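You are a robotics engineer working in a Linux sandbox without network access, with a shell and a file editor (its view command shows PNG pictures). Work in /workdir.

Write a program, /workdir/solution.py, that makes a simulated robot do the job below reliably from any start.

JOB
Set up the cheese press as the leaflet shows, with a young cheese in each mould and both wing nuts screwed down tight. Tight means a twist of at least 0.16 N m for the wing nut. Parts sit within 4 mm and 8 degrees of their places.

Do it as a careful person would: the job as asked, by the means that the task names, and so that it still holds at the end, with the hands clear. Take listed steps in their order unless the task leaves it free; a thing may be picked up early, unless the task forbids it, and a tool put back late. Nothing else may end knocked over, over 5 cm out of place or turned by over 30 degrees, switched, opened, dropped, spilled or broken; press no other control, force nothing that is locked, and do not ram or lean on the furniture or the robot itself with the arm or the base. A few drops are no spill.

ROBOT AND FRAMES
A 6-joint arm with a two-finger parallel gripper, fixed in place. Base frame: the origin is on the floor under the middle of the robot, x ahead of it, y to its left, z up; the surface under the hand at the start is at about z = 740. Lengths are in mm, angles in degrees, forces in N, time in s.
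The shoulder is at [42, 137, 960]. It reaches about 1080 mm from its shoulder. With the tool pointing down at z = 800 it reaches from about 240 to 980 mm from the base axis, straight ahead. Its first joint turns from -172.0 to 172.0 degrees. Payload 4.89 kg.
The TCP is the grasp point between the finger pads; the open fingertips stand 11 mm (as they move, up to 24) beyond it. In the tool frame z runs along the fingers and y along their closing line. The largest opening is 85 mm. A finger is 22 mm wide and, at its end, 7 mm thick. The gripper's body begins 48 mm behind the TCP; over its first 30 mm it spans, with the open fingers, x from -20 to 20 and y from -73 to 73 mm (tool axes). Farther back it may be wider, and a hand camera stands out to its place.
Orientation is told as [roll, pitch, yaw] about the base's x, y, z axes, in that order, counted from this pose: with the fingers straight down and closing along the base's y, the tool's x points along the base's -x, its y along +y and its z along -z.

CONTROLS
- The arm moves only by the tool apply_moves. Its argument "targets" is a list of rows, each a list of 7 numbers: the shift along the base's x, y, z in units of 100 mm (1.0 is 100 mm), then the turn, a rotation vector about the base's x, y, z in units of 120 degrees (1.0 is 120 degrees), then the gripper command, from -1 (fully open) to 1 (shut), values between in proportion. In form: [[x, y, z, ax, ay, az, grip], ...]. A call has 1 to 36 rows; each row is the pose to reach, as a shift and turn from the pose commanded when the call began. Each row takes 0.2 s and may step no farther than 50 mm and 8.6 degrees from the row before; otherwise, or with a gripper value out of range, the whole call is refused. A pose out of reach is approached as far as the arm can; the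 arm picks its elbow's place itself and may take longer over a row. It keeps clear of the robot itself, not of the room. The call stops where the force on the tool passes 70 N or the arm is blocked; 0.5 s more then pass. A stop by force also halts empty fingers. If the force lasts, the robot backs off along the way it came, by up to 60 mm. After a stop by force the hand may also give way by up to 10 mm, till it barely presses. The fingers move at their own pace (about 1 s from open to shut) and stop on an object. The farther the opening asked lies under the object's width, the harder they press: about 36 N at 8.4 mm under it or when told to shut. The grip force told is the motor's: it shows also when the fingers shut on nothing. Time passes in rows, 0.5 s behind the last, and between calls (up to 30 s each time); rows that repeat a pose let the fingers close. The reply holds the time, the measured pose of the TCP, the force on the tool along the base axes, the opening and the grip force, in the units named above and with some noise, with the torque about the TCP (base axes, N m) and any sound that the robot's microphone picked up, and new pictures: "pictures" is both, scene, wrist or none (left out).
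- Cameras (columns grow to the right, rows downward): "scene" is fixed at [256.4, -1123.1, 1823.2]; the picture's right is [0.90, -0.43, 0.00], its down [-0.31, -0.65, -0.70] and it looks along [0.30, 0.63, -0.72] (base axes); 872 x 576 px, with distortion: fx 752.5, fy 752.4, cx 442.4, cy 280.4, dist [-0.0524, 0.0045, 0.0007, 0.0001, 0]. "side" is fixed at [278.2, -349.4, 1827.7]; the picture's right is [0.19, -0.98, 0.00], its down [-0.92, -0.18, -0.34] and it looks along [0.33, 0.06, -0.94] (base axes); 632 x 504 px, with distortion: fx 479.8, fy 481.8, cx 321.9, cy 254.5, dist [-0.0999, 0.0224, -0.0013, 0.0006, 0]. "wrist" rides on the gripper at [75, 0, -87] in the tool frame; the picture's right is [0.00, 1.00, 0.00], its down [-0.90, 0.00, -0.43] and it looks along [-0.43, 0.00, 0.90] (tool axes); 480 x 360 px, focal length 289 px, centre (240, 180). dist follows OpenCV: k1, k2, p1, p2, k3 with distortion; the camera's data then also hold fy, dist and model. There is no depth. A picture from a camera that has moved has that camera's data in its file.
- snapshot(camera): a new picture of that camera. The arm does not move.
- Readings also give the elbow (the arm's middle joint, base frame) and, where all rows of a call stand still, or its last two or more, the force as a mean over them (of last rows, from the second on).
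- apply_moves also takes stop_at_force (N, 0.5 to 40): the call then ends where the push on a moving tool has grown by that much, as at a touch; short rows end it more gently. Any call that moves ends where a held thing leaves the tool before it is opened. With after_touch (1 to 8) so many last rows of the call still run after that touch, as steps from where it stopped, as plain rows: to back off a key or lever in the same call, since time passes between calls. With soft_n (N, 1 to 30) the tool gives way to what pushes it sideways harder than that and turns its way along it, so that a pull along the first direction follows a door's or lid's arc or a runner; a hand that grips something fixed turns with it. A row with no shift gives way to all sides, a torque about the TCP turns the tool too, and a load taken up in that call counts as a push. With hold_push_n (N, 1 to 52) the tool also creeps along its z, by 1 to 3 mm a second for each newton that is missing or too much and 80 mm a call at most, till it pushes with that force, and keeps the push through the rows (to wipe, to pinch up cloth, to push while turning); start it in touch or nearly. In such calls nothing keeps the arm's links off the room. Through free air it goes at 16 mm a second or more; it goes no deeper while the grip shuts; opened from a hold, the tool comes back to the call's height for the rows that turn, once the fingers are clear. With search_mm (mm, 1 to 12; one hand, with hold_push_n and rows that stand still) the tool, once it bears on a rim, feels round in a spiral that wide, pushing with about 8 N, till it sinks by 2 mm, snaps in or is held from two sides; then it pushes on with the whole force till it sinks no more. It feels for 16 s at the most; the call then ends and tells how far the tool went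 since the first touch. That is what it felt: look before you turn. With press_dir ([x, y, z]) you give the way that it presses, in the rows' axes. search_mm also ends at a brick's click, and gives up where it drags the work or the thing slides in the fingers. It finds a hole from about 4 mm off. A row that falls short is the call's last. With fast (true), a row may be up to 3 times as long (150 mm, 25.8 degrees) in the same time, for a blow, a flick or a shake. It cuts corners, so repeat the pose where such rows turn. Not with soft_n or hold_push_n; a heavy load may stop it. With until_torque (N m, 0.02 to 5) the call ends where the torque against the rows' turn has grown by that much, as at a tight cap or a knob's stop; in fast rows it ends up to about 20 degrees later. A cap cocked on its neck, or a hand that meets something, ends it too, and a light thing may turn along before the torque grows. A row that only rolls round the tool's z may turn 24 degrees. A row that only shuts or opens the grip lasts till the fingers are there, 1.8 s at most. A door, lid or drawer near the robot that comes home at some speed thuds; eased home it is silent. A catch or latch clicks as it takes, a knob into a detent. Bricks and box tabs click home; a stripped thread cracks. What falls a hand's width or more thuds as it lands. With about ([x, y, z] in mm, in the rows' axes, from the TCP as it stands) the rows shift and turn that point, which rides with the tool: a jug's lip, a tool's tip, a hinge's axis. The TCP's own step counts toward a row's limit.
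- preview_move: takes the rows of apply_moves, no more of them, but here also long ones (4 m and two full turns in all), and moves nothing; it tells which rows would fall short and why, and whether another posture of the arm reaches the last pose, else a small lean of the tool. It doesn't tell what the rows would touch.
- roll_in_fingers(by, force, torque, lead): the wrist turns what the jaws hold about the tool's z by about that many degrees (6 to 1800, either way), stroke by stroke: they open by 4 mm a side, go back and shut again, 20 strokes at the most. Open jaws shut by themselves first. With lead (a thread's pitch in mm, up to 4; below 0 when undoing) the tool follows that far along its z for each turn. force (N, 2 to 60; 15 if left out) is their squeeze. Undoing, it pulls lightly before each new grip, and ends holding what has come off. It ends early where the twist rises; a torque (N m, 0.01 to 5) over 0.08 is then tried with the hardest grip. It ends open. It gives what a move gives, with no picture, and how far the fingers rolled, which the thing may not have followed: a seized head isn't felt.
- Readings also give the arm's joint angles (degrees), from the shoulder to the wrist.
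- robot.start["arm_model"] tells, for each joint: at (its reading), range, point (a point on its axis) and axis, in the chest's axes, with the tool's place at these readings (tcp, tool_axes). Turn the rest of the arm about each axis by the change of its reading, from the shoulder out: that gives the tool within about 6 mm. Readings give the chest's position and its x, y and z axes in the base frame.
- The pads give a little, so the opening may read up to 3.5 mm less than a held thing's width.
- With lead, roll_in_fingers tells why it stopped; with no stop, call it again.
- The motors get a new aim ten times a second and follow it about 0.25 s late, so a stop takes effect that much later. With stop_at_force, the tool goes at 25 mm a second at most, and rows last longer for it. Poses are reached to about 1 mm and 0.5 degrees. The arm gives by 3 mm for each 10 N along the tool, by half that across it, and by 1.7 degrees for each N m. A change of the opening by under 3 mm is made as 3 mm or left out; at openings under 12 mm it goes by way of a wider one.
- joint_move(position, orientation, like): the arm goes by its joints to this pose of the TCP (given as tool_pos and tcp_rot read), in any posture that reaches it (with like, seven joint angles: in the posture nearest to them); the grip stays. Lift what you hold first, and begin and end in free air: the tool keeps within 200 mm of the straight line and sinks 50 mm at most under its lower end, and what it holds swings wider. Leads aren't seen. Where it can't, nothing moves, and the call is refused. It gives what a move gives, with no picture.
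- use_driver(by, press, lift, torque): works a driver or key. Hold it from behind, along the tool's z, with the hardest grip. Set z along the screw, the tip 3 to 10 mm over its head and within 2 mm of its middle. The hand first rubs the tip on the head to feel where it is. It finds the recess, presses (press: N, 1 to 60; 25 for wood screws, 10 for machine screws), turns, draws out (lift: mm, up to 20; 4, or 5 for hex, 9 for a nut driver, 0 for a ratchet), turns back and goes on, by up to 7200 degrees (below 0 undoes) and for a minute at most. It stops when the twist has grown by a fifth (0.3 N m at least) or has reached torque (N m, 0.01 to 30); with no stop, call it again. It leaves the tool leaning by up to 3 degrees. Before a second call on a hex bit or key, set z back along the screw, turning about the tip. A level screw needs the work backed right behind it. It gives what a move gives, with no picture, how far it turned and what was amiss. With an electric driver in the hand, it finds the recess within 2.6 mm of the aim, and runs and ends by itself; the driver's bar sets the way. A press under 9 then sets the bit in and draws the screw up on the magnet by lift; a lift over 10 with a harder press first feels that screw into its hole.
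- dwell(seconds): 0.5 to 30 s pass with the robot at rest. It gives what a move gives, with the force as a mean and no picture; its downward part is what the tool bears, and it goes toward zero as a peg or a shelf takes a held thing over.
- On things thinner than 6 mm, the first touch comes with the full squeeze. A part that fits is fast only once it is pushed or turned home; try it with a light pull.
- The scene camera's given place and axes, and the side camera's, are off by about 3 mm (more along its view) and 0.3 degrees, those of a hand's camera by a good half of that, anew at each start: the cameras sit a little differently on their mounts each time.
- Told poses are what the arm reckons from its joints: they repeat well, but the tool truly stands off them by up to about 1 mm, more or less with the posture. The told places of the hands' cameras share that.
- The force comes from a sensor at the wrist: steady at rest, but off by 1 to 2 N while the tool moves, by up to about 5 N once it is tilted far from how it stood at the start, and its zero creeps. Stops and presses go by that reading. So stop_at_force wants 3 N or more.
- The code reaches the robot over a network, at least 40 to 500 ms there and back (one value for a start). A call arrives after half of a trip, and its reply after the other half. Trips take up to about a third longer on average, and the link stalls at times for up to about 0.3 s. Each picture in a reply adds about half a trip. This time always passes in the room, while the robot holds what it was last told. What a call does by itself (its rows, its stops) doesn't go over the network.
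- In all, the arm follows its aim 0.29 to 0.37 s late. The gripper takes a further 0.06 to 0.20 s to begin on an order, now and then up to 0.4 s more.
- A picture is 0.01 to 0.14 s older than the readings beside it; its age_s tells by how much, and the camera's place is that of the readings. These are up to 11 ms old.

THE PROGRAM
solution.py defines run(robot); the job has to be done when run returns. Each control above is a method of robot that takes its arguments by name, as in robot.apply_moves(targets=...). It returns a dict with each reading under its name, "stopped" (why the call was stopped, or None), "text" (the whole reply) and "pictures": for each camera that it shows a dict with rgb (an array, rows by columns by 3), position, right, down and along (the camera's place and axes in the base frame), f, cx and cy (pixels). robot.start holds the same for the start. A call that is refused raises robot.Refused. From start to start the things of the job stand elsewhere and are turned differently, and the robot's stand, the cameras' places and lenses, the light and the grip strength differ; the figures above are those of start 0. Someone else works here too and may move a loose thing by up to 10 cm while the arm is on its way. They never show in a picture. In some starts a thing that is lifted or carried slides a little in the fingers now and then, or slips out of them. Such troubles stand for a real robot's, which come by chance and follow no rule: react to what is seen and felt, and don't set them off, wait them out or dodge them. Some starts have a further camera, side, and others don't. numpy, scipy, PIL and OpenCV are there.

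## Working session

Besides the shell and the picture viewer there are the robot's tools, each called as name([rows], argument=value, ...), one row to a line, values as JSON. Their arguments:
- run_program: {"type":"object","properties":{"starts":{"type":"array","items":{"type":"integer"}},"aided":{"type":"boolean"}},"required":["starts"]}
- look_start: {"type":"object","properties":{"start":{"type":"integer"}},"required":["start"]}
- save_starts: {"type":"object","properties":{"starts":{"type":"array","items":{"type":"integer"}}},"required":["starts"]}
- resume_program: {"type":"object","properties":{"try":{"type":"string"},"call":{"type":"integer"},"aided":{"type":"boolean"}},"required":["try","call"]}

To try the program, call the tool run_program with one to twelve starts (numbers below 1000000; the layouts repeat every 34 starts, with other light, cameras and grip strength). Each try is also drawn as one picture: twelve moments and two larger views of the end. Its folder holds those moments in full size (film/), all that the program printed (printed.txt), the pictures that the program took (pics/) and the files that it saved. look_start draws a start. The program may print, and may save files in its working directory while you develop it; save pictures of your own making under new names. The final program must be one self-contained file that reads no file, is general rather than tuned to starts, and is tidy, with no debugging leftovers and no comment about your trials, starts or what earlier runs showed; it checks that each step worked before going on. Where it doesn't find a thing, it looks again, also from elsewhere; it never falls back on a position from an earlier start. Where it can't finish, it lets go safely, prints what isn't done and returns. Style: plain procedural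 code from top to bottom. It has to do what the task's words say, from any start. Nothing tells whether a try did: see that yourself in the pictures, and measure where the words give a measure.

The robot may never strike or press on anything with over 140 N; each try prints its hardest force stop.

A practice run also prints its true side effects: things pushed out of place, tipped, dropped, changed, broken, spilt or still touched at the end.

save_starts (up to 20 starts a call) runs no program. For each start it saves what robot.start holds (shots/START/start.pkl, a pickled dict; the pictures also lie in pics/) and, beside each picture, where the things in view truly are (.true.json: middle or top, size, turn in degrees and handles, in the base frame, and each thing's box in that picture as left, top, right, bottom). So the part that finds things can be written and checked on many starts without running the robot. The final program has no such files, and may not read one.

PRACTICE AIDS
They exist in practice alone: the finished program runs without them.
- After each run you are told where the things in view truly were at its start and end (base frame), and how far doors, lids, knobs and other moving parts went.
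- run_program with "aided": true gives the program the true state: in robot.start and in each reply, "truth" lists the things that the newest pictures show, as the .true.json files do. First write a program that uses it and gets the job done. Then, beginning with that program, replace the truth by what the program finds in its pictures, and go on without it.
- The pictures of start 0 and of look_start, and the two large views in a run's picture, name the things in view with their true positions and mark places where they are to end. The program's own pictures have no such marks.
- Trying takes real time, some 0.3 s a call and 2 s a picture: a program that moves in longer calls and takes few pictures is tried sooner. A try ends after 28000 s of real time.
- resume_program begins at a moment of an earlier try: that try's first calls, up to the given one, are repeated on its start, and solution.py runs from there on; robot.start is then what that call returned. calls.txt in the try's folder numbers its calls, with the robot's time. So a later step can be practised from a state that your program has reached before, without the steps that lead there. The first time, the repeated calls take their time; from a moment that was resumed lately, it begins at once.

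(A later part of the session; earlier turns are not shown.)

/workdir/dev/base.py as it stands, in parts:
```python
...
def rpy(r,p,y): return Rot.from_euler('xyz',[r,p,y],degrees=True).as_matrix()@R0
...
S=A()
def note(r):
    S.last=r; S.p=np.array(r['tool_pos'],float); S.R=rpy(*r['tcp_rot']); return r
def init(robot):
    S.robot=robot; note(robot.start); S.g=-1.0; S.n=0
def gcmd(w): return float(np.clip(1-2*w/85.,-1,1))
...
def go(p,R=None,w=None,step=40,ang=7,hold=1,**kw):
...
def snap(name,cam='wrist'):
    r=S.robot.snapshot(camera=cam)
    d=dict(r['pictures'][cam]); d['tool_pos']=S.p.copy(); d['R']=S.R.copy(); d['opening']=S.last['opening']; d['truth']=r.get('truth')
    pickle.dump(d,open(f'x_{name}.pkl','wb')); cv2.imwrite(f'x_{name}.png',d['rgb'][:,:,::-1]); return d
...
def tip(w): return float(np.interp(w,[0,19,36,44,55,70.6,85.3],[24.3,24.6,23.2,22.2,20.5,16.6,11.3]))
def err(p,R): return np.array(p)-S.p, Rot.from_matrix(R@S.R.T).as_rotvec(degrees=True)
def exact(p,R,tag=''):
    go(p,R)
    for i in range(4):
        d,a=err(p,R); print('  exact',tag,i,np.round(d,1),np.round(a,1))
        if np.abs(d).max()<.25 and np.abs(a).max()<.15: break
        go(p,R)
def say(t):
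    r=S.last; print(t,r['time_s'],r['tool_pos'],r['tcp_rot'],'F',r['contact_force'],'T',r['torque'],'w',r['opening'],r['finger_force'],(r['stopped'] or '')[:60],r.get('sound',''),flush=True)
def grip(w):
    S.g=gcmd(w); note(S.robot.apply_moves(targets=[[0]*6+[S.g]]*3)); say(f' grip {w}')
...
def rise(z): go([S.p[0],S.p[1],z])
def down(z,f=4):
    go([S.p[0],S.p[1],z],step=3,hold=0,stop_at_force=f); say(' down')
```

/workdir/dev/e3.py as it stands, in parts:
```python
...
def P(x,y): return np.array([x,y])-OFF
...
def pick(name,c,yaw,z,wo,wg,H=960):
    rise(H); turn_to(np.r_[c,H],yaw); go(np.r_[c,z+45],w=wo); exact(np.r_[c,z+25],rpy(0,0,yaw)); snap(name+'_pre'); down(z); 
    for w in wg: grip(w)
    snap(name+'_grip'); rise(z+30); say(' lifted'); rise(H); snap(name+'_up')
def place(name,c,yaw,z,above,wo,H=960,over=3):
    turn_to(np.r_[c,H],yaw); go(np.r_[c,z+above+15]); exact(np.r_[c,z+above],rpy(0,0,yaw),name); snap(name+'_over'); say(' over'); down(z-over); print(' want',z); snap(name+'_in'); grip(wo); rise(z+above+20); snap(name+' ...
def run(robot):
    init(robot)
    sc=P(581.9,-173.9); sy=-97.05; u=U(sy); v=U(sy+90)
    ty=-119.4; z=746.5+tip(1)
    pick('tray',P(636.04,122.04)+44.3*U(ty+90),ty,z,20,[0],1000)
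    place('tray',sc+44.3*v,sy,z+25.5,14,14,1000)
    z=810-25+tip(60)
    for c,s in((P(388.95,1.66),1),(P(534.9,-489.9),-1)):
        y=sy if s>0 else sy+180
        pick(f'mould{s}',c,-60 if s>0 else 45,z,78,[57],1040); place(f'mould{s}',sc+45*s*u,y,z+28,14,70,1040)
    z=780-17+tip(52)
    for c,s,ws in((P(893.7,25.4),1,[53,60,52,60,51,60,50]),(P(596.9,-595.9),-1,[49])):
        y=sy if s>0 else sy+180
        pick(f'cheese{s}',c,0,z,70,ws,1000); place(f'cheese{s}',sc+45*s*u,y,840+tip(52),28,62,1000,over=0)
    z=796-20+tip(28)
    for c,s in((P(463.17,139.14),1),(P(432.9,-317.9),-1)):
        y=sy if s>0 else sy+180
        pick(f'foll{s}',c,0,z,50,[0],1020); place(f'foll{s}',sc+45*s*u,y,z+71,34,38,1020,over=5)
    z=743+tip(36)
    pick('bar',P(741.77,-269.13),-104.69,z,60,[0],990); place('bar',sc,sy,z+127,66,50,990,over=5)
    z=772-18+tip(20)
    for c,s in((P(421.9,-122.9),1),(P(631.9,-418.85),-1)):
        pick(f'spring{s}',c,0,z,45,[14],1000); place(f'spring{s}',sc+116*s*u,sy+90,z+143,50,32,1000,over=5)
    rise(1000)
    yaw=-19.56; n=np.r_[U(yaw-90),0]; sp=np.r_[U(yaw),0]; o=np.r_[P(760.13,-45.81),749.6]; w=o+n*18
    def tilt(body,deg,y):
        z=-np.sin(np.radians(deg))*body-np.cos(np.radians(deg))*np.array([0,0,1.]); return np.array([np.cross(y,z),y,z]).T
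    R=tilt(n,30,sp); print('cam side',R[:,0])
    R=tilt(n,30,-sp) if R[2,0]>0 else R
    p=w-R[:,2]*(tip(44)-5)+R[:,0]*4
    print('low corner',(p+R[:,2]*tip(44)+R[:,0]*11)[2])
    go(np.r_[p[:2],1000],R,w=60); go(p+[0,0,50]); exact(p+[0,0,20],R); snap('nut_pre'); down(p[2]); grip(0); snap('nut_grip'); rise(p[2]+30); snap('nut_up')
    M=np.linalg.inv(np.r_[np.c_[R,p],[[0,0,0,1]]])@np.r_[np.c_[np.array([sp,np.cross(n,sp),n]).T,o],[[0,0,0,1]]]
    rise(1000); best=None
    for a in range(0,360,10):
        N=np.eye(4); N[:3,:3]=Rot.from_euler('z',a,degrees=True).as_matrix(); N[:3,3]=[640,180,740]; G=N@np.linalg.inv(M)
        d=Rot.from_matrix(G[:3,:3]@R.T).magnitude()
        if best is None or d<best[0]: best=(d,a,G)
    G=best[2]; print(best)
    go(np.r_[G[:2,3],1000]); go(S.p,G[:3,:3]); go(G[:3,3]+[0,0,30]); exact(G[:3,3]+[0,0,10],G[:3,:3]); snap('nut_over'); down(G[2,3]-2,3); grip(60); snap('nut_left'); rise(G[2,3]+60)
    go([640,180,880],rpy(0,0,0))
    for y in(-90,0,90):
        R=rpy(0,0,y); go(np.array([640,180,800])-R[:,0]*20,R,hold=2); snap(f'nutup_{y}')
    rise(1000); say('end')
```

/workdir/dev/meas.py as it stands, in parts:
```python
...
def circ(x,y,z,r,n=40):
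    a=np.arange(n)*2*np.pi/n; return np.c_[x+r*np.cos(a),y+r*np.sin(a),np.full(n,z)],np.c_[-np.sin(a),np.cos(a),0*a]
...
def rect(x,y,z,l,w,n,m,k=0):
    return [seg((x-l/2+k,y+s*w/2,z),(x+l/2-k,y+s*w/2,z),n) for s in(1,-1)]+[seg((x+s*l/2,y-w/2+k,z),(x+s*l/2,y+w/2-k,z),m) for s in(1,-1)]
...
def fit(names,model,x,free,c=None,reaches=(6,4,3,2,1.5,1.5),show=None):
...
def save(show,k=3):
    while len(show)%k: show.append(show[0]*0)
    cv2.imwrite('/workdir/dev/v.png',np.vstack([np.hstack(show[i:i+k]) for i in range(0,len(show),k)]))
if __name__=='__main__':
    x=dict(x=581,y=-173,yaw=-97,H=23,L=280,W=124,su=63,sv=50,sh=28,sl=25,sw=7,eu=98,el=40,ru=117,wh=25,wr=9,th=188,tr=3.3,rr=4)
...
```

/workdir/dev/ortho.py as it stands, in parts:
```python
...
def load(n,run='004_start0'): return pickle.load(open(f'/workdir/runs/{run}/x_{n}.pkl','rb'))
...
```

```bash
cd /workdir/runs; d=$(ls -d * | tail -1); echo $d; grep -v 'exact  ' $d/printed.txt | cut -c1-170
```

```text
005_start0
 down 15.8 [673.7, 101.5, 770.7] [-0.2, -0.1, -119.4] F [0.5, 0.0, 0.2] T [-0.01, 0.06, 0.01] w 20.5 0.1  
 grip 0 17.8 [673.7, 101.5, 770.7] [-0.1, -0.1, -119.4] F [0.4, 0.2, 0.1] T [-0.06, 0.02, 0.0] w 2.9 30.7  
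 lifted 19.0 [673.6, 101.3, 800.8] [-0.1, -0.1, -119.4] F [0.1, 0.3, -2.3] T [-0.07, -0.05, 0.01] w 2.9 31.4  
  exact tray 0 [-0.1 -0.   0.4] [ 0.1 -0.2 -0. ]
  exact tray 1 [-0.2 -0.1 -0.1] [ 0.1 -0.2 -0. ]
  exact tray 2 [-0.2 -0.1  0. ] [ 0.1 -0.2 -0. ]
  exact tray 3 [-0.2 -0.  -0.5] [ 0.2  0.4 -0.1]
 over 31.1 [624.6, -179.0, 810.1] [-0.1, 0.4, -97.4] F [0.1, 0.3, -1.9] T [-0.03, -0.06, 0.01] w 2.9 30.8  
 down 33.2 [625.0, -179.0, 796.6] [-0.1, -0.1, -97.4] F [0.2, 0.3, 0.0] T [0.01, 0.04, 0.02] w 2.9 31.3 stopped in row 6: the force on the tool changed by as much a 
 want 796.3157894736842
 grip 14 35.0 [625.0, -179.1, 796.6] [0.1, 0.4, -97.4] F [0.2, -0.1, -0.2] T [0.02, 0.03, 0.01] w 14.0 0.0  
 down 51.1 [388.5, 2.2, 804.6] [0.2, -0.2, -59.7] F [0.5, 0.1, 0.1] T [0.0, 0.08, 0.01] w 78.8 0.1  
 grip 57 52.8 [388.5, 2.2, 804.7] [0.3, -0.2, -59.7] F [0.3, 0.1, 0.1] T [0.0, 0.06, 0.01] w 59.8 21.2  
 lifted 54.0 [388.5, 2.1, 833.6] [0.3, -0.2, -59.8] F [0.3, 0.2, -1.3] T [-0.02, 0.07, 0.01] w 59.8 20.9  
  exact mould1 0 [ 0.1 -0.5 -0.8] [-0.1 -0.1 -0.1]
  exact mould1 1 [-0.6 -0.   0.4] [0.1 0.4 0.4]
  exact mould1 2 [0.6 0.2 0.8] [ 0.4 -0.3 -0. ]
  exact mould1 3 [-0.6 -0.2 -0.9] [-0.1 -0.1 -0.1]
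 over 66.3 [575.3, -218.1, 845.9] [-0.1, 0.1, -97.0] F [0.2, -0.1, -0.4] T [0.03, 0.03, 0.01] w 59.8 20.8  
 down 68.2 [575.4, -218.1, 835.0] [0.4, 0.0, -97.0] F [0.3, -0.1, 0.1] T [-0.02, 0.01, 0.02] w 59.8 20.9 stopped in row 6: the force on the tool changed by as much a 
 want 832.25
 grip 70 69.8 [575.4, -218.2, 835.0] [0.4, 0.0, -97.0] F [-0.1, 0.0, -0.1] T [0.01, -0.01, 0.01] w 69.8 0.0  
 down 88.2 [535.1, -489.4, 804.5] [0.3, 0.2, 44.9] F [-0.1, -0.1, 0.0] T [0.0, -0.02, 0.01] w 78.1 0.1  
 grip 57 90.2 [535.1, -489.4, 804.5] [0.3, 0.2, 45.5] F [-0.1, 0.1, 0.0] T [-0.03, -0.01, 0.01] w 60.5 17.5  
 lifted 91.4 [534.6, -489.0, 833.7] [0.3, 0.2, 45.5] F [-0.2, -0.5, -1.4] T [0.08, -0.02, 0.01] w 60.5 17.2  
  exact mould-1 0 [-0.3 -0.4  0.2] [-0.3  0.1 -0. ]
  exact mould-1 1 [0.  0.2 0.4] [ 0.2 -0.  -0. ]
  exact mould-1 2 [ 0.1  0.5 -0.5] [ 0.2 -0.  -0. ]
  exact mould-1 3 [-0.3 -0.7 -0.5] [-0.3  0.1 -0. ]
 over 104.2 [586.8, -129.0, 845.6] [-0.1, -0.3, 83.0] F [0.4, 0.1, -0.6] T [0.01, 0.07, 0.01] w 60.5 17.6  
 down 106.2 [586.9, -129.1, 834.5] [0.1, 0.2, 83.0] F [0.1, 0.1, 0.9] T [0.01, 0.01, 0.01] w 60.5 17.5 stopped in row 6: the force on the tool changed by as much a 
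 want 832.25
 grip 70 108.0 [586.9, -129.1, 834.5] [0.1, 0.2, 83.0] F [0.2, 0.1, 0.2] T [-0.02, 0.03, 0.01] w 70.9 0.0  
 down 124.4 [892.5, 27.0, 784.1] [0.1, -0.1, 0.1] F [0.0, -0.2, 0.2] T [0.04, 0.01, 0.01] w 70.9 0.1  
 grip 53 126.1 [892.5, 27.0, 784.1] [0.1, -0.1, 0.2] F [0.0, -0.2, 0.2] T [0.05, 0.0, 0.01] w 53.6 0.1  
 grip 60 127.7 [892.5, 27.0, 784.1] [0.1, -0.1, 0.2] F [0.1, -0.2, 0.1] T [0.04, 0.01, 0.01] w 60.5 0.0  
 grip 52 129.2 [892.5, 27.0, 784.1] [0.1, -0.1, 0.2] F [0.2, -0.3, 0.2] T [0.06, 0.03, 0.0] w 52.9 0.1  
 grip 60 130.7 [892.5, 27.0, 784.1] [0.1, -0.1, 0.1] F [0.1, -0.3, 0.0] T [0.05, 0.02, 0.01] w 60.5 0.1  
 grip 51 132.4 [892.5, 27.0, 784.1] [0.1, -0.1, 0.2] F [0.1, -0.2, 0.2] T [0.03, 0.01, 0.01] w 51.5 0.0  
 grip 60 134.0 [892.5, 27.0, 784.1] [0.1, -0.1, 0.1] F [0.4, -0.2, 0.2] T [0.04, 0.06, 0.02] w 60.8 0.1  
 grip 50 135.7 [892.5, 27.0, 784.1] [0.1, -0.1, 0.2] F [0.2, -0.4, 0.2] T [0.07, 0.04, 0.01] w 50.8 0.1  
 lifted 136.9 [893.1, 26.9, 814.0] [0.1, -0.1, 0.2] F [-0.1, -0.3, -0.6] T [0.05, -0.01, 0.01] w 50.8 0.0  
  exact cheese1 0 [ 0.1 -0.  -0.4] [0.  0.3 0.2]
  exact cheese1 1 [-0.   0.3  0.6] [-0.2 -0.2 -0.3]
  exact cheese1 2 [ 0.1 -0.2 -0.7] [0.3 0.1 0. ]
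  exact cheese1 3 [0.1 0.1 0.7] [0.3 0.1 0. ]
 over 149.8 [576.0, -218.0, 889.4] [-0.3, 0.3, -97.1] F [0.1, 0.2, -0.3] T [-0.01, 0.02, 0.0] w 50.8 0.0  
 down 152.7 [576.3, -218.0, 861.8] [-0.1, 0.3, -97.1] F [-0.1, 0.2, 2.5] T [-0.02, -0.02, 0.02] w 50.8 0.4  
 want 860.9636363636364
 grip 62 154.5 [576.7, -217.5, 860.8] [-0.1, 0.3, -97.1] F [0.4, -0.5, 0.1] T [0.09, 0.06, 0.02] w 61.6 0.1  
 down 170.2 [596.5, -595.5, 783.6] [0.0, 0.1, 0.0] F [0.5, 0.2, 0.0] T [-0.01, 0.07, 0.02] w 70.9 0.0  
 grip 49 171.9 [596.5, -595.5, 783.7] [0.0, 0.1, 0.0] F [0.4, 0.1, 0.4] T [-0.02, 0.04, 0.02] w 50.4 4.6  
 lifted 173.1 [596.7, -596.0, 814.5] [0.2, -0.2, 0.0] F [0.3, -0.4, -1.7] T [0.07, 0.04, 0.0] w 50.4 4.8  
  exact cheese-1 0 [ 0.3 -0.  -1. ] [ 0.2 -0.3  0.1]
  exact cheese-1 1 [ 0.6 -0.1  1. ] [ 0.   0.1 -0.2]
  exact cheese-1 2 [-0.2  0.2 -0.5] [0.  0.1 0.2]
  exact cheese-1 3 [-0.2  0.2 -0.2] [ 0.   0.1 -0.2]
 over 185.6 [587.4, -128.6, 888.7] [0.3, -0.1, 82.9] F [0.2, 0.1, -1.1] T [-0.01, 0.03, 0.01] w 50.4 5.4  
 down 188.4 [587.1, -128.6, 861.7] [0.2, -0.1, 82.9] F [-0.1, 0.0, 1.1] T [0.0, -0.04, 0.0] w 50.4 4.8  
 want 860.9636363636364
 grip 62 190.0 [586.9, -128.5, 860.9] [0.2, -0.1, 82.9] F [0.4, -0.2, -0.1] T [0.03, 0.06, 0.0] w 61.9 0.0  
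 down 206.5 [462.6, 140.1, 799.7] [0.2, -0.4, 0.1] F [-0.1, 0.0, 0.5] T [0.0, -0.04, 0.02] w 50.0 0.0  
 grip 0 208.4 [462.4, 140.1, 799.6] [0.3, -0.1, -0.2] F [0.0, -0.3, 1.1] T [0.06, 0.0, 0.01] w 27.7 35.9  
 lifted 209.6 [462.5, 140.4, 829.9] [0.3, -0.1, -0.2] F [0.4, -0.2, -1.0] T [0.04, 0.05, 0.01] w 27.7 35.3  
  exact foll1 0 [-0.2  0.5 -0.1] [0. 0. 0.]
  exact foll1 1 [ 0.1 -0.5  0.3] [0. 0. 0.]
  exact foll1 2 [ 0.1 -0.4  0.3] [0. 0. 0.]
  exact foll1 3 [-0.4  0.3 -0.5] [0. 0. 0.]
 over 222.5 [576.4, -218.1, 905.5] [0.0, 0.0, -97.1] F [0.6, -0.4, -0.3] T [0.08, 0.06, 0.0] w 27.7 35.9  
 down 226.1 [576.2, -218.3, 865.2] [0.0, 0.0, -97.1] F [0.0, -0.6, -0.1] T [0.08, -0.01, 0.01] w 27.7 35.9  
 want 870.8588235294118
 grip 38 227.7 [576.2, -218.3, 865.3] [0.0, 0.0, -96.7] F [0.1, -0.2, 0.0] T [0.03, 0.0, 0.02] w 38.5 0.1  
 down 244.6 [431.8, -317.8, 800.3] [0.0, -0.1, 0.0] F [0.2, -0.3, 0.1] T [0.05, 0.01, 0.0] w 50.4 0.0  
 grip 0 246.5 [431.8, -317.8, 800.4] [0.0, -0.1, 0.0] F [-0.3, -0.3, 0.5] T [0.05, -0.01, 0.01] w 27.7 35.7  
 lifted 247.7 [431.8, -317.9, 829.6] [0.0, -0.1, 0.0] F [0.3, -0.1, -1.0] T [0.01, 0.03, 0.0] w 27.7 35.9  
  exact foll-1 0 [ 0.4 -0.1  0.8] [0.  0.1 0.1]
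  exact foll-1 1 [-0.7 -0.  -0.4] [ 0.   0.1 -0.3]
  exact foll-1 2 [ 0.3 -0.2 -0.3] [0.  0.1 0.1]
  exact foll-1 3 [ 0.3 -0.2 -0.3] [0.  0.1 0.1]
 over 260.2 [586.9, -128.6, 903.9] [0.4, 0.2, 83.2] F [0.2, 0.1, -0.6] T [0.0, 0.01, -0.01] w 27.7 35.5  
 down 263.4 [587.0, -128.4, 874.2] [0.3, 0.2, 83.2] F [0.6, -0.1, 1.7] T [0.01, -0.01, 0.0] w 27.7 35.9 stopped in row 13: the force on the tool changed by as much  
 want 870.8588235294118
 grip 38 265.2 [587.0, -128.5, 874.3] [0.3, 0.2, 83.2] F [0.2, -0.1, 0.5] T [0.02, 0.0, 0.01] w 38.5 0.2  
 down 285.6 [741.8, -268.3, 766.3] [0.0, -0.1, -104.7] F [0.8, -0.5, 0.1] T [0.09, 0.1, 0.0] w 60.5 0.2  
 grip 0 287.5 [741.8, -268.2, 766.3] [0.0, -0.1, -104.7] F [0.3, -0.1, 0.4] T [0.07, 0.02, -0.02] w 36.0 36.0  
 lifted 288.7 [741.5, -268.2, 795.4] [0.0, -0.1, -104.7] F [0.3, -0.1, -1.6] T [0.02, 0.03, -0.01] w 36.0 35.6  
  exact bar 0 [ 0.2 -0.5 -0.6] [-0.2 -0.3  0. ]
  exact bar 1 [-0.1  0.3  0.1] [-0.1  0.2  0.1]
  exact bar 2 [-0.2  0.2  0.4] [ 0.4 -0.   0. ]
  exact bar 3 [ 0.3  0.2 -0.6] [-0.2 -0.3 -0.5]
 over 299.4 [581.9, -172.9, 959.2] [0.2, 0.1, -97.1] F [0.2, -0.2, -1.1] T [0.03, 0.0, 0.0] w 36.0 35.9  
 down 304.8 [581.8, -172.8, 895.6] [0.2, 0.1, -97.1] F [0.3, -0.4, 0.6] T [0.09, 0.03, 0.0] w 36.0 36.0 stopped in row 24: the force on the tool changed by as much  
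 want 893.2
 grip 50 306.6 [581.8, -172.8, 895.7] [0.2, 0.1, -97.1] F [0.2, -0.3, -0.1] T [0.04, 0.0, 0.0] w 50.0 0.0  
 down 323.4 [420.8, -122.7, 778.7] [-0.4, 0.0, 0.0] F [0.2, 0.2, 0.4] T [-0.02, 0.01, 0.0] w 45.4 0.1  
 grip 14 325.4 [420.8, -122.7, 778.8] [-0.4, 0.0, 0.0] F [0.4, 0.1, 0.5] T [-0.02, 0.03, 0.0] w 20.2 20.8  
 lifted 326.6 [420.6, -122.4, 808.6] [-0.4, 0.0, 0.0] F [0.3, 0.1, -0.4] T [-0.01, 0.03, 0.0] w 20.2 20.8  
  exact spring1 0 [ 0.  -0.2  0. ] [ 0.2 -0.2  0.4]
  exact spring1 1 [ 0.  -0.1  0.1] [-0.3  0.  -0. ]
  exact spring1 2 [-0.1 -0.2  0.2] [ 0.2 -0.2 -0.1]
  exact spring1 3 [-0.1 -0.2 -0.5] [ 0.   0.3 -0. ]
 over 337.4 [566.5, -288.6, 971.2] [0.2, 0.2, -7.0] F [0.4, -0.1, -0.2] T [0.01, 0.04, 0.01] w 20.2 20.9  
 down 342.1 [567.4, -288.7, 916.9] [0.1, 0.2, -7.0] F [-0.1, 0.3, 0.2] T [-0.06, -0.03, 0.01] w 20.2 20.3  
 want 921.5176470588235
 grip 32 343.9 [567.4, -288.6, 916.9] [0.1, 0.2, -7.0] F [0.0, 0.2, 0.1] T [-0.04, -0.01, 0.02] w 32.0 0.0  
 down 358.3 [630.7, -418.3, 779.2] [-0.4, 0.1, 0.0] F [0.2, 0.2, 0.4] T [-0.01, 0.02, 0.01] w 44.6 0.0  
 grip 14 360.9 [630.6, -418.3, 779.2] [-0.4, 0.1, 0.0] F [0.1, 0.2, 0.4] T [0.0, -0.01, 0.0] w 18.4 17.1  
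 lifted 362.1 [630.5, -418.2, 807.9] [-0.4, 0.2, 0.0] F [0.2, -0.3, -0.4] T [0.04, 0.01, 0.0] w 18.4 17.7  
  exact spring-1 0 [ 0.  -0.6  0.5] [-0.2  0.1 -0.1]
  exact spring-1 1 [0.4 0.3 0.4] [ 0.3 -0.1  0. ]
  exact spring-1 2 [ 0.  -0.5 -0.6] [-0.2  0.1  0. ]
  exact spring-1 3 [0.4 0.2 0.1] [ 0.3 -0.1  0. ]
 over 373.8 [596.2, -58.0, 972.2] [0.2, -0.1, -7.1] F [-0.3, 0.5, -0.3] T [-0.08, -0.06, 0.01] w 18.4 17.0  
 down 375.3 [596.4, -58.1, 965.9] [0.2, -0.1, -7.1] F [0.5, 0.4, 0.1] T [-0.05, 0.05, 0.01] w 18.4 17.7 stopped in row 4: the force on the tool changed by as much a 
 want 921.5176470588235
 grip 32 377.1 [596.4, -58.1, 966.0] [0.2, -0.1, -7.1] F [0.4, 0.3, 0.3] T [-0.03, 0.05, 0.01] w 32.0 0.0  
cam side [0.28993994 0.8160483  0.5       ]
low corner 737.7698729810778
 down 392.5 [752.6, -74.5, 770.5] [-0.7, -29.8, 70.5] F [0.6, -0.2, 0.7] T [-0.05, 0.03, 0.06] w 60.1 0.0  
 grip 0 394.9 [752.7, -74.2, 770.3] [-0.9, -29.7, 70.5] F [1.1, -0.5, 0.6] T [0.0, 0.07, 0.1] w 0.0 25.5  
(1.5708110702055582, 340, array([[-1.71010072e-01, -9.39692621e-01, -2.96198133e-01,
         6.44410568e+02],
       [-4.69846310e-01,  3.42020143e-01, -8.13797681e-01,
         1.92117935e+02],
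       [ 8.66025404e-01, -7.13921892e-18, -5.00000000e-01,
         7.70064102e+02],
       [ 0.00000000e+00,  0.00000000e+00,  0.00000000e+00,
         1.00000000e+00]]))
 down 413.7 [643.6, 191.6, 768.4] [0.4, 59.9, 70.4] F [0.3, 2.5, -0.8] T [-0.24, 0.06, 0.05] w 0.0 27.0  
 grip 60 415.8 [643.6, 191.6, 768.3] [0.4, 59.9, 70.4] F [0.5, 2.3, -0.7] T [-0.22, 0.07, 0.03] w 60.5 0.1  
end 434.2 [639.3, 199.8, 1000.0] [0.2, -0.1, 90.1] F [0.4, 0.1, -0.3] T [-0.01, 0.04, 0.02] w 60.5 0.1  
```

```bash
cd /workdir; cat > dev/tile.py <<'E'
import cv2,numpy as np,sys
def tile(files,k=4,s=1.0,out='/workdir/dev/v.png'):
    ims=[]
    for f in files:
        im=cv2.imread(f); im=cv2.resize(im,(int(480*s),int(360*s)),interpolation=cv2.INTER_AREA if im.shape[1]>480*s else cv2.INTER_CUBIC); cv2.putText(im,f.split('/')[-1][:-4],(4,16),0,.5,(0,0,255),1); ims.append(im)
    while len(ims)%k: ims.append(ims[0]*0)
    cv2.imwrite(out,np.vstack([np.hstack(ims[i:i+k]) for i in range(0,len(ims),k)]))
if __name__=='__main__': tile(sys.argv[3:],int(sys.argv[1]),float(sys.argv[2]))
E
cd runs/005_start0; python3 ../../dev/tile.py 4 0.95 x_tray_over.png x_mould1_grip.png x_mould-1_over.png x_cheese-1_over.png x_cheese-1_left.png x_foll-1_over.png x_foll-1_left.png x_bar_over.png x_spring-1_up.png x_spring-1_over.png x_nut_pre.png x_nut_grip.png
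```

```text
(no output)
```

View /workdir/dev/v.png

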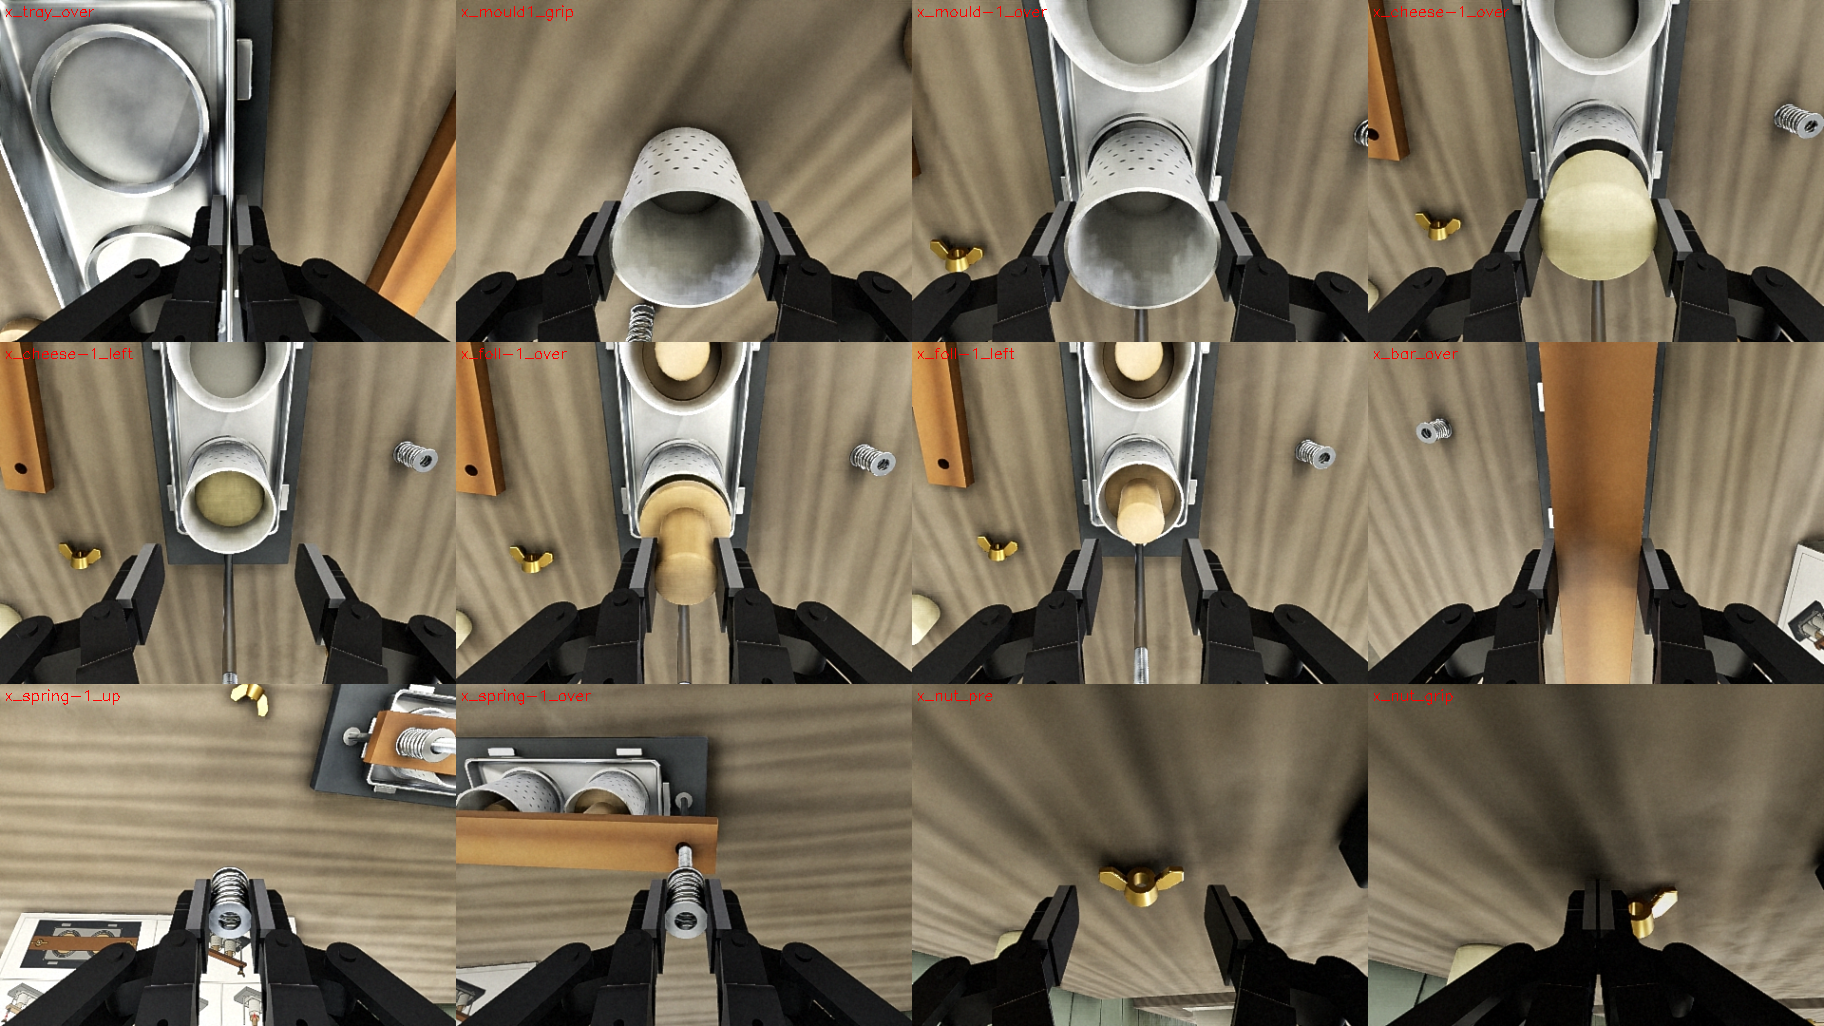

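```bash
cd /workdir; grep -E ' (135\.7|136\.9|134\.0) ' runs/005_start0/calls.txt; python3 - <<'E'
s=open('dev/e3.py').read()
a=s.index("    ty=-119.4"); b=s.index("    z=796-20")
s=s[:a]+"""    S.g=gcmd(60)
    for w in (49.5,55,49,55,48.5,55,48,55,47,55,48.8): grip(w)
    rise(1000); place('cheese1',sc+45*u,sy,841.5+tip(52),28,62,1000,over=0)
    z=780-17+tip(52)
    pick('cheese-1',P(596.9,-595.9),0,z,70,[49],1000); place('cheese-1',sc-45*u,sy+180,841.5+tip(52),28,62,1000,over=0)
"""+s[b:]
s=s.replace("z+71,34","z+74,34").replace("z+127,66","z+130,66").replace("z+143,50","z+146,50").replace("+R[:,0]*4","-R[:,0]*4")
s=s.replace("snap(name+'_pre'); ","").replace("snap(name+'_grip'); ","").replace("; snap(name+'_up')","").replace("snap(name+'_in'); ","").replace("say(' lifted'); ","").replace("say(' over'); ","")
s=s.replace("rise(1000); say('end')","""rise(900)
    def rel(rows,**k): return note(robot.apply_moves(targets=[[x/100 for x in r[:3]]+[x/120 for x in r[3:]]+[S.g] for r in rows],**k))
    c=S.p.copy()
    for tag,d,k in (('big',20,{}),('1',1,{}),('.6',.6,{}),('.3',.3,{}),('0',0,{}),('guard',5,dict(stop_at_force=4))):
        E=[]
        for i in range(8):
            dd=np.array([0,0,d*(1 if i%2 or d<.5 else -1),0,0,0.]); rel([dd],**k); c+=dd[:3]; E.append(np.r_[S.p-c,np.array(S.last['tcp_rot'])-[0,0,90]])
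        print(tag,np.round(E,1).tolist())
    rise(1000); say('end')""")
open('dev/e4.py','w').write(s)
b=open('dev/base.py').read()
a=b.index("def exact"); c=b.index("def say")
b=b[:a]+"""def exact(p,R,tag=''):
    go(p,R)
    for i in range(5):
        d,a=err(p,R)
        if np.abs(d[:2]).max()<.35 and np.abs(a).max()<.35: break
        go(p,R)
"""+b[c:]
open('dev/base.py','w').write(b)
E
cat dev/base.py dev/e4.py > solution.py
```

```text
100 134.0 s apply_moves
101 135.7 s apply_moves
102 135.7 s snapshot
103 136.9 s apply_moves
```

resume_program(try="005_start0", call=100, aided=true)

```text
start 0: the program ran to its end; ended at 458 s after 221 calls; force stops 0; side effects: none; picture: runs/006_start0/film.png
truly, at the start (base frame, mm): cheese press slate middle [581.0, -173.0, 834.0], turned -97.0 degrees; whey tray middle [635.0, 123.0, 750.0], turned -119.0 degrees; cheese mould middle [388.0, 3.0, 775.0], turned 64.0 degrees; young cheese middle [893.0, 26.0, 760.0], turned -47.0 degrees; beech follower middle [462.0, 140.0, 768.0], turned -154.0 degrees; press spring middle [421.0, -122.0, 756.0], turned 176.0 degrees; cheese mould middle [534.0, -489.0, 775.0], turned -130.0 degrees; young cheese middle [596.0, -595.0, 760.0], turned 113.0 degrees; beech follower middle [432.0, -317.0, 768.0], turned -32.0 degrees; press spring middle [631.0, -418.0, 756.0], turned -22.0 degrees; oak press bar middle [741.0, -268.0, 748.0], turned -105.0 degrees; wing nut middle [755.0, -56.0, 749.0], turned -19.0 degrees; wing nut middle [530.0, -394.0, 749.0], turned 63.0 degrees
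truly, at the end (base frame, mm): cheese press slate middle [581.0, -173.0, 834.0], turned -97.0 degrees; whey tray middle [581.0, -173.0, 776.0], turned -97.0 degrees; cheese mould middle [576.0, -219.0, 805.0], turned 26.0 degrees; young cheese middle [577.0, -218.0, 794.0], turned -140.0 degrees; beech follower middle [576.0, -218.0, 842.0], turned 109.0 degrees; press spring middle [567.0, -287.0, 902.0], turned 167.0 degrees; cheese mould middle [587.0, -129.0, 805.0], turned -92.0 degrees; young cheese middle [586.0, -129.0, 794.0], turned -159.0 degrees; beech follower middle [587.0, -130.0, 842.0], turned 52.0 degrees; press spring middle [596.0, -58.0, 902.0], turned -30.0 degrees; oak press bar middle [581.0, -173.0, 878.0], turned -97.0 degrees; wing nut middle [639.0, 179.0, 751.0], turned -21.0 degrees; wing nut middle [530.0, -394.0, 749.0], turned 63.0 degrees
] T [-0.03, -0.01, 0.04] w 43.9 34.9  
(1.5708110702055582, 340, array([[-1.71010072e-01, -9.39692621e-01, -2.96198133e-01,
         6.45778648e+02],
       [-4.69846310e-01,  3.42020143e-01, -8.13797681e-01,
         1.95876705e+02],
       [ 8.66025404e-01, -7.13921892e-18, -5.00000000e-01,
         7.63135898e+02],
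       [ 0.00000000e+00,  0.00000000e+00,  0.00000000e+00,
         1.00000000e+00]]))
 down 392.6 [645.9, 196.1, 764.2] [-0.1, 60.2, 69.9] F [0.3, 2.9, 0.0] T [-0.31, 0.05, 0.1] w 43.9 35.3 stopped in row 5: the force on the tool changed by as much a 
 grip 60 394.3 [645.9, 196.1, 764.2] [-0.1, 60.2, 69.9] F [0.2, 3.0, -0.9] T [-0.28, 0.06, 0.1] w 60.5 0.1  
big [[0.3, 0.1, -0.2, -0.1, 0.0, -0.1], [0.1, 0.1, -0.7, -0.1, 0.0, -0.1], [0.2, 0.1, -0.6, -0.1, 0.0, -0.1], [-0.1, 0.0, 0.1, -0.1, 0.0, -0.1], [0.4, 0.1, -0.3, -0.1, 0.0, -0.1], [0.2, 0.1, -0.2, -0.1, 0.0, -0.1], [0.4, 0.0, -0.6, -0.1, 0.0, -0.1], [0.0, 0.1, 0.0, -0.1, 0.0, -0.1]]
1 [[0.1, 0.1, 0.0, -0.1, 0.0, -0.1], [0.0, -0.1, -0.1, -0.1, 0.0, -0.1], [0.0, 0.0, 0.1, -0.1, 0.0, -0.1], [0.0, -0.3, 0.0, -0.1, 0.0, -0.1], [-0.1, 0.0, 0.1, -0.1, 0.0, -0.1], [-0.1, 0.1, 0.1, -0.1, 0.0, -0.1], [0.1, 0.1, 0.0, -0.1, 0.0, -0.1], [0.1, 0.1, 0.0, -0.1, 0.0, -0.1]]
.6 [[0.0, 0.0, -0.3, -0.1, 0.0, -0.1], [0.0, 0.0, -0.2, -0.1, 0.0, -0.1], [0.0, 0.2, -0.6, -0.1, 0.0, -0.1], [0.2, 0.1, 0.1, -0.1, 0.0, -0.1], [0.1, -0.1, -0.3, -0.1, 0.0, -0.1], [0.0, 0.1, 0.1, -0.1, 0.0, -0.1], [0.0, 0.1, 0.4, -0.1, 0.0, -0.1], [0.0, 0.1, -0.2, -0.1, 0.0, -0.1]]
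.3 [[0.0, 0.1, -0.5, -0.1, 0.0, -0.1], [0.1, 0.0, 0.0, -0.1, 0.0, -0.1], [0.1, 0.1, -0.6, -0.1, 0.0, -0.1], [0.1, 0.1, -0.9, -0.1, 0.0, -0.1], [0.1, -0.2, 0.0, -0.1, 0.0, -0.1], [0.1, -0.2, -0.4, -0.1, 0.0, -0.1], [0.1, -0.2, -0.7, -0.1, 0.0, -0.1], [0.3, -0.1, -0.1, -0.1, 0.0, -0.1]]
0 [[0.2, 0.0, -0.2, -0.1, 0.0, -0.1], [0.2, -0.1, -0.2, -0.1, 0.0, -0.1], [0.2, -0.1, -0.2, -0.1, 0.0, -0.1], [0.2, 0.0, -0.2, -0.1, 0.0, -0.1], [0.2, 0.0, -0.2, -0.1, 0.0, -0.1], [0.2, -0.1, -0.2, -0.1, 0.0, -0.1], [0.2, 0.0, -0.2, -0.1, 0.0, -0.1], [0.2, -0.1, -0.2, -0.1, 0.0, -0.1]]
guard [[0.2, 0.0, -0.2, -0.1, 0.0, -0.1], [0.0, -0.2, -0.1, -0.1, 0.0, -0.1], [0.4, -0.1, -0.4, -0.1, 0.0, -0.1], [0.3, -0.2, -0.2, -0.1, 0.0, -0.1], [0.2, -0.1, -0.2, -0.1, 0.0, -0.1], [0.1, -0.2, -0.1, -0.1, 0.0, -0.1], [0.3, -0.2, -0.3, -0.1, 0.0, -0.1], [-0.1, -0.2, -0.5, -0.1, 0.0, -0.1]]
end 458.1 [639.5, 199.6, 1000.4] [-0.1, 0.0, 89.9] F [0.0, 0.0, 0.0] T [0.02, -0.02, 0.02] w 60.5 0.0
```

```bash
cd /workdir/runs; d=$(ls -d * | tail -1); echo $d; grep -E 'grip (4|0 )|want|stopped' $d/printed.txt | cut -c1-130; tail -3 $d/calls.txt; cd $d;  python3 ../../dev/tile.py 3 1 x_nut_grip.png x_nut_up.png x_nut_over.png x_nut_left.png x_nutup_0.png x_nutup_90.png
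```

```text
006_start0
 grip 49.5 135.7 [892.7, 27.0, 784.0] [0.1, -0.1, 0.1] F [0.3, -0.5, 0.3] T [0.08, 0.04, 0.01] w 50.4 1.9  
 grip 49 138.7 [892.7, 27.0, 784.0] [0.1, -0.1, 0.2] F [0.2, -0.1, 0.2] T [0.05, 0.05, 0.01] w 50.0 3.0  
 grip 48.5 141.8 [892.7, 27.0, 784.0] [0.1, -0.1, 0.2] F [0.3, -0.4, 0.3] T [0.06, 0.07, 0.0] w 50.0 3.7  
 grip 48 144.8 [892.7, 26.9, 784.0] [0.1, -0.1, 0.2] F [0.3, -0.4, 0.3] T [0.05, 0.06, 0.02] w 50.0 6.3  
 grip 47 147.9 [892.7, 27.0, 784.1] [0.1, -0.1, 0.2] F [0.2, -0.1, 0.4] T [0.05, 0.05, 0.02] w 50.0 9.6  
 grip 48.8 151.1 [892.7, 27.0, 784.2] [0.1, -0.1, 0.2] F [0.3, -0.6, 0.2] T [0.07, 0.04, 0.0] w 50.0 4.4  
 want 862.4636363636364
 grip 49 185.2 [596.4, -595.0, 784.0] [-0.2, 0.0, -0.2] F [0.4, -0.7, 0.5] T [0.05, 0.05, 0.01] w 50.4 3.8  
 want 862.4636363636364
 grip 0 215.9 [462.6, 139.9, 800.6] [0.0, 0.0, 0.1] F [0.5, 0.1, 0.3] T [0.0, 0.06, 0.01] w 27.7 35.8  
 down 228.7 [576.3, -218.4, 874.4] [-0.2, 0.0, -96.9] F [0.4, 0.1, 0.9] T [-0.02, -0.03, 0.0] w 27.7 35.4 stopped in row 13: the f
 want 873.8588235294118
 grip 0 247.9 [433.2, -317.2, 799.7] [-0.2, -0.2, -0.3] F [0.4, -0.1, 0.6] T [-0.03, 0.04, 0.01] w 27.7 36.0  
 down 266.0 [587.6, -129.1, 873.8] [0.0, -0.1, 83.2] F [0.4, -0.7, 0.6] T [0.1, -0.01, 0.01] w 27.7 35.9 stopped in row 13: the fo
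 want 873.8588235294118
 grip 0 285.4 [741.9, -268.7, 766.4] [0.0, -0.2, -104.6] F [0.2, -0.4, 0.6] T [0.12, 0.02, 0.02] w 36.0 35.9  
 down 302.8 [581.8, -173.2, 896.1] [0.0, -0.2, -97.1] F [-0.1, 0.7, 1.1] T [-0.13, -0.02, -0.01] w 36.0 36.0 stopped in row 24: th
 want 896.2
 want 924.5176470588235
 want 924.5176470588235
 grip 0 376.9 [752.4, -67.1, 768.2] [-0.1, -29.9, 70.5] F [1.9, 0.0, 5.5] T [-0.03, -0.01, 0.04] w 43.9 34.9  
 down 392.6 [645.9, 196.1, 764.2] [-0.1, 60.2, 69.9] F [0.3, 2.9, 0.0] T [-0.31, 0.05, 0.1] w 43.9 35.3 stopped in row 5: the forc
319 455.6 s apply_moves
320 456.6 s apply_moves
321 458.1 s apply_moves
```

View /workdir/dev/v.png

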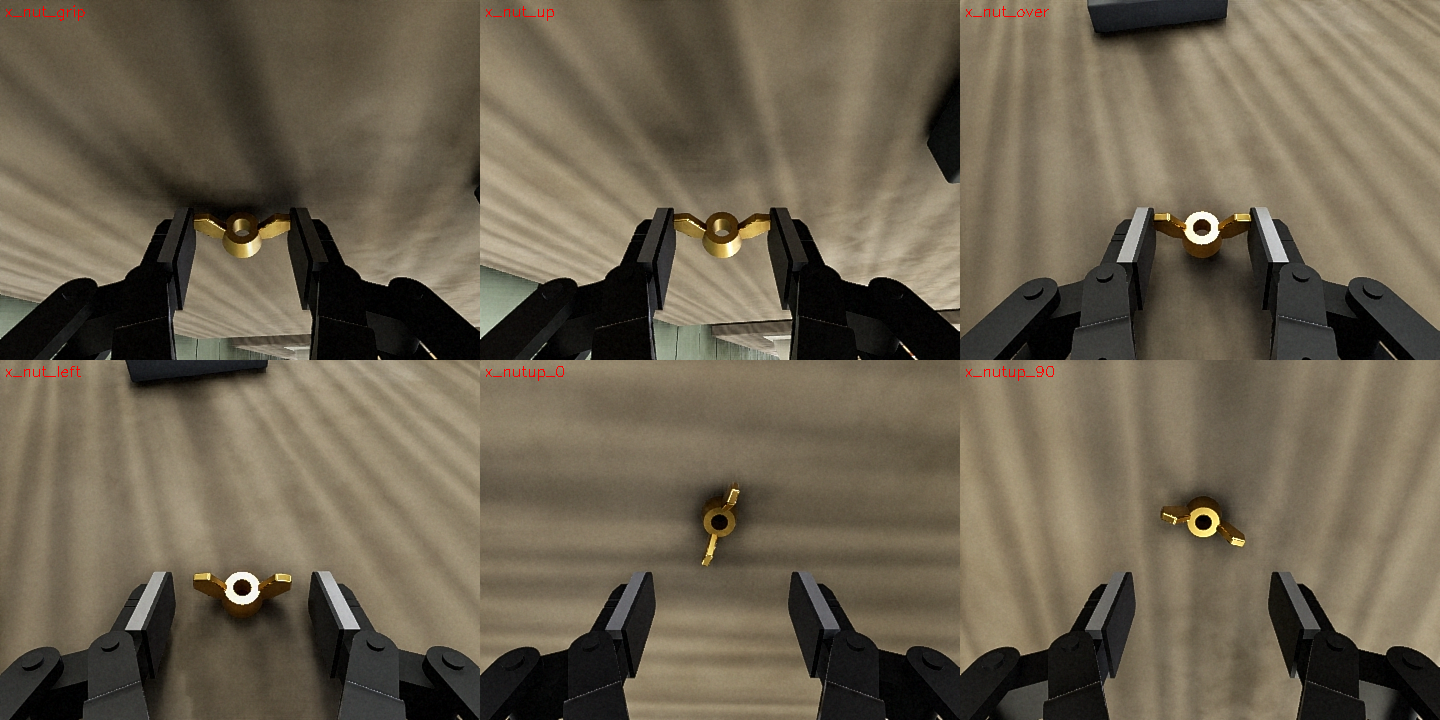

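```bash
cd /workdir/dev; python3 - <<'E'
from meas import *
c=pickle.load(open('/workdir/dev/c0.pkl','rb'))
W=[load(f'nutup_{y}','006_start0') for y in(-90,0,90)]
def m(x,e): return [circ(0,0,x['h'],x['r'],24),circ(0,0,x['h'],x['ri'],16)]+rect(17.5,0,22.7,7,x['t'],4,2)+rect(-17.5,0,22.7,7,x['t'],4,2)
fit(W,m,dict(x=640,y=178.5,yaw=-21,h=12.3,r=7.8,ri=4,t=3.5),['x','y','yaw','h','r','ri','t'],c,reaches=(4,3,2,1.5,1.5))
E
cat > e5.py <<'E'
def U(y): return np.array([np.cos(np.radians(y)),np.sin(np.radians(y))])
def rel(rows,**k): return note(S.robot.apply_moves(targets=[[x/100 for x in r[:3]]+[x/120 for x in r[3:]]+[S.g] for r in rows],**k))
def spin(a,n,dz=0,hold=0,**k): return rel([[0,0,dz*i/n,0,0,a*i/n] for i in list(range(1,n+1))+[n]*hold],**k)
def run(robot):
    init(robot); S.g=gcmd(60)
    c=np.array([NX-.42,NY+.72]); R=rpy(0,0,NA+90)
    go(np.r_[c,800],R); exact(np.r_[c,785],R); down(771.2); grip(0); snap('g'); rise(1000)
    c=np.array([567.2,-288.3]); R=rpy(0,0,110)
    go(np.r_[c,1000],R); exact(np.r_[c,968],R); snap('over'); down(950,3); snap('on')
    for i in range(6):
        r=spin(-50,5,hold_push_n=3); say('push turn')
    print(r['text']); snap('turned')
    z=S.p[2]; rel([[0,0,1,0,0,0],[0,0,2,0,0,0],[0,0,2,0,0,0],[0,0,2,0,0,0]]); say('pull'); rel([[0,0,-2,0,0,0]]*2); say('back')
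    grip(54); snap('open'); spin(180,9); say('returned'); grip(0)
    for i in range(4):
        r=note(robot.roll_in_fingers(by=-180 if i==0 else 180 if i==1 else 360,force=15,lead=1.25 if i else -0.01,torque=0.25)) if i else None
        if r: print(r['text']); snap(f'roll{i}')
E
```

```text
{'x': 639.98, 'y': 178.29, 'yaw': -20.75, 'h': 12.17, 'r': 8.06, 'ri': 4.22, 't': 3.71}  med 0.23 190
```

```bash
cd /workdir/dev; python3 - <<'E'
s=open('e5.py').read()
s=s.replace('NX','639.98').replace('NY','178.29').replace('NA','-20.75')
s=s[:s.index("    for i in range(4):\n        r=note(robot.roll")]+"""    for i in range(2):
        r=spin(-180,9,hold_push_n=3); say('stroke'); grip(54); spin(180,9); grip(0)
    r=note(robot.roll_in_fingers(by=360,force=15,lead=1.25,torque=0.25)); print(r['text']); snap('roll')
"""
open('e5.py','w').write(s)
E
cat base.py e5.py > ../solution.py
```

```text
(no output)
```

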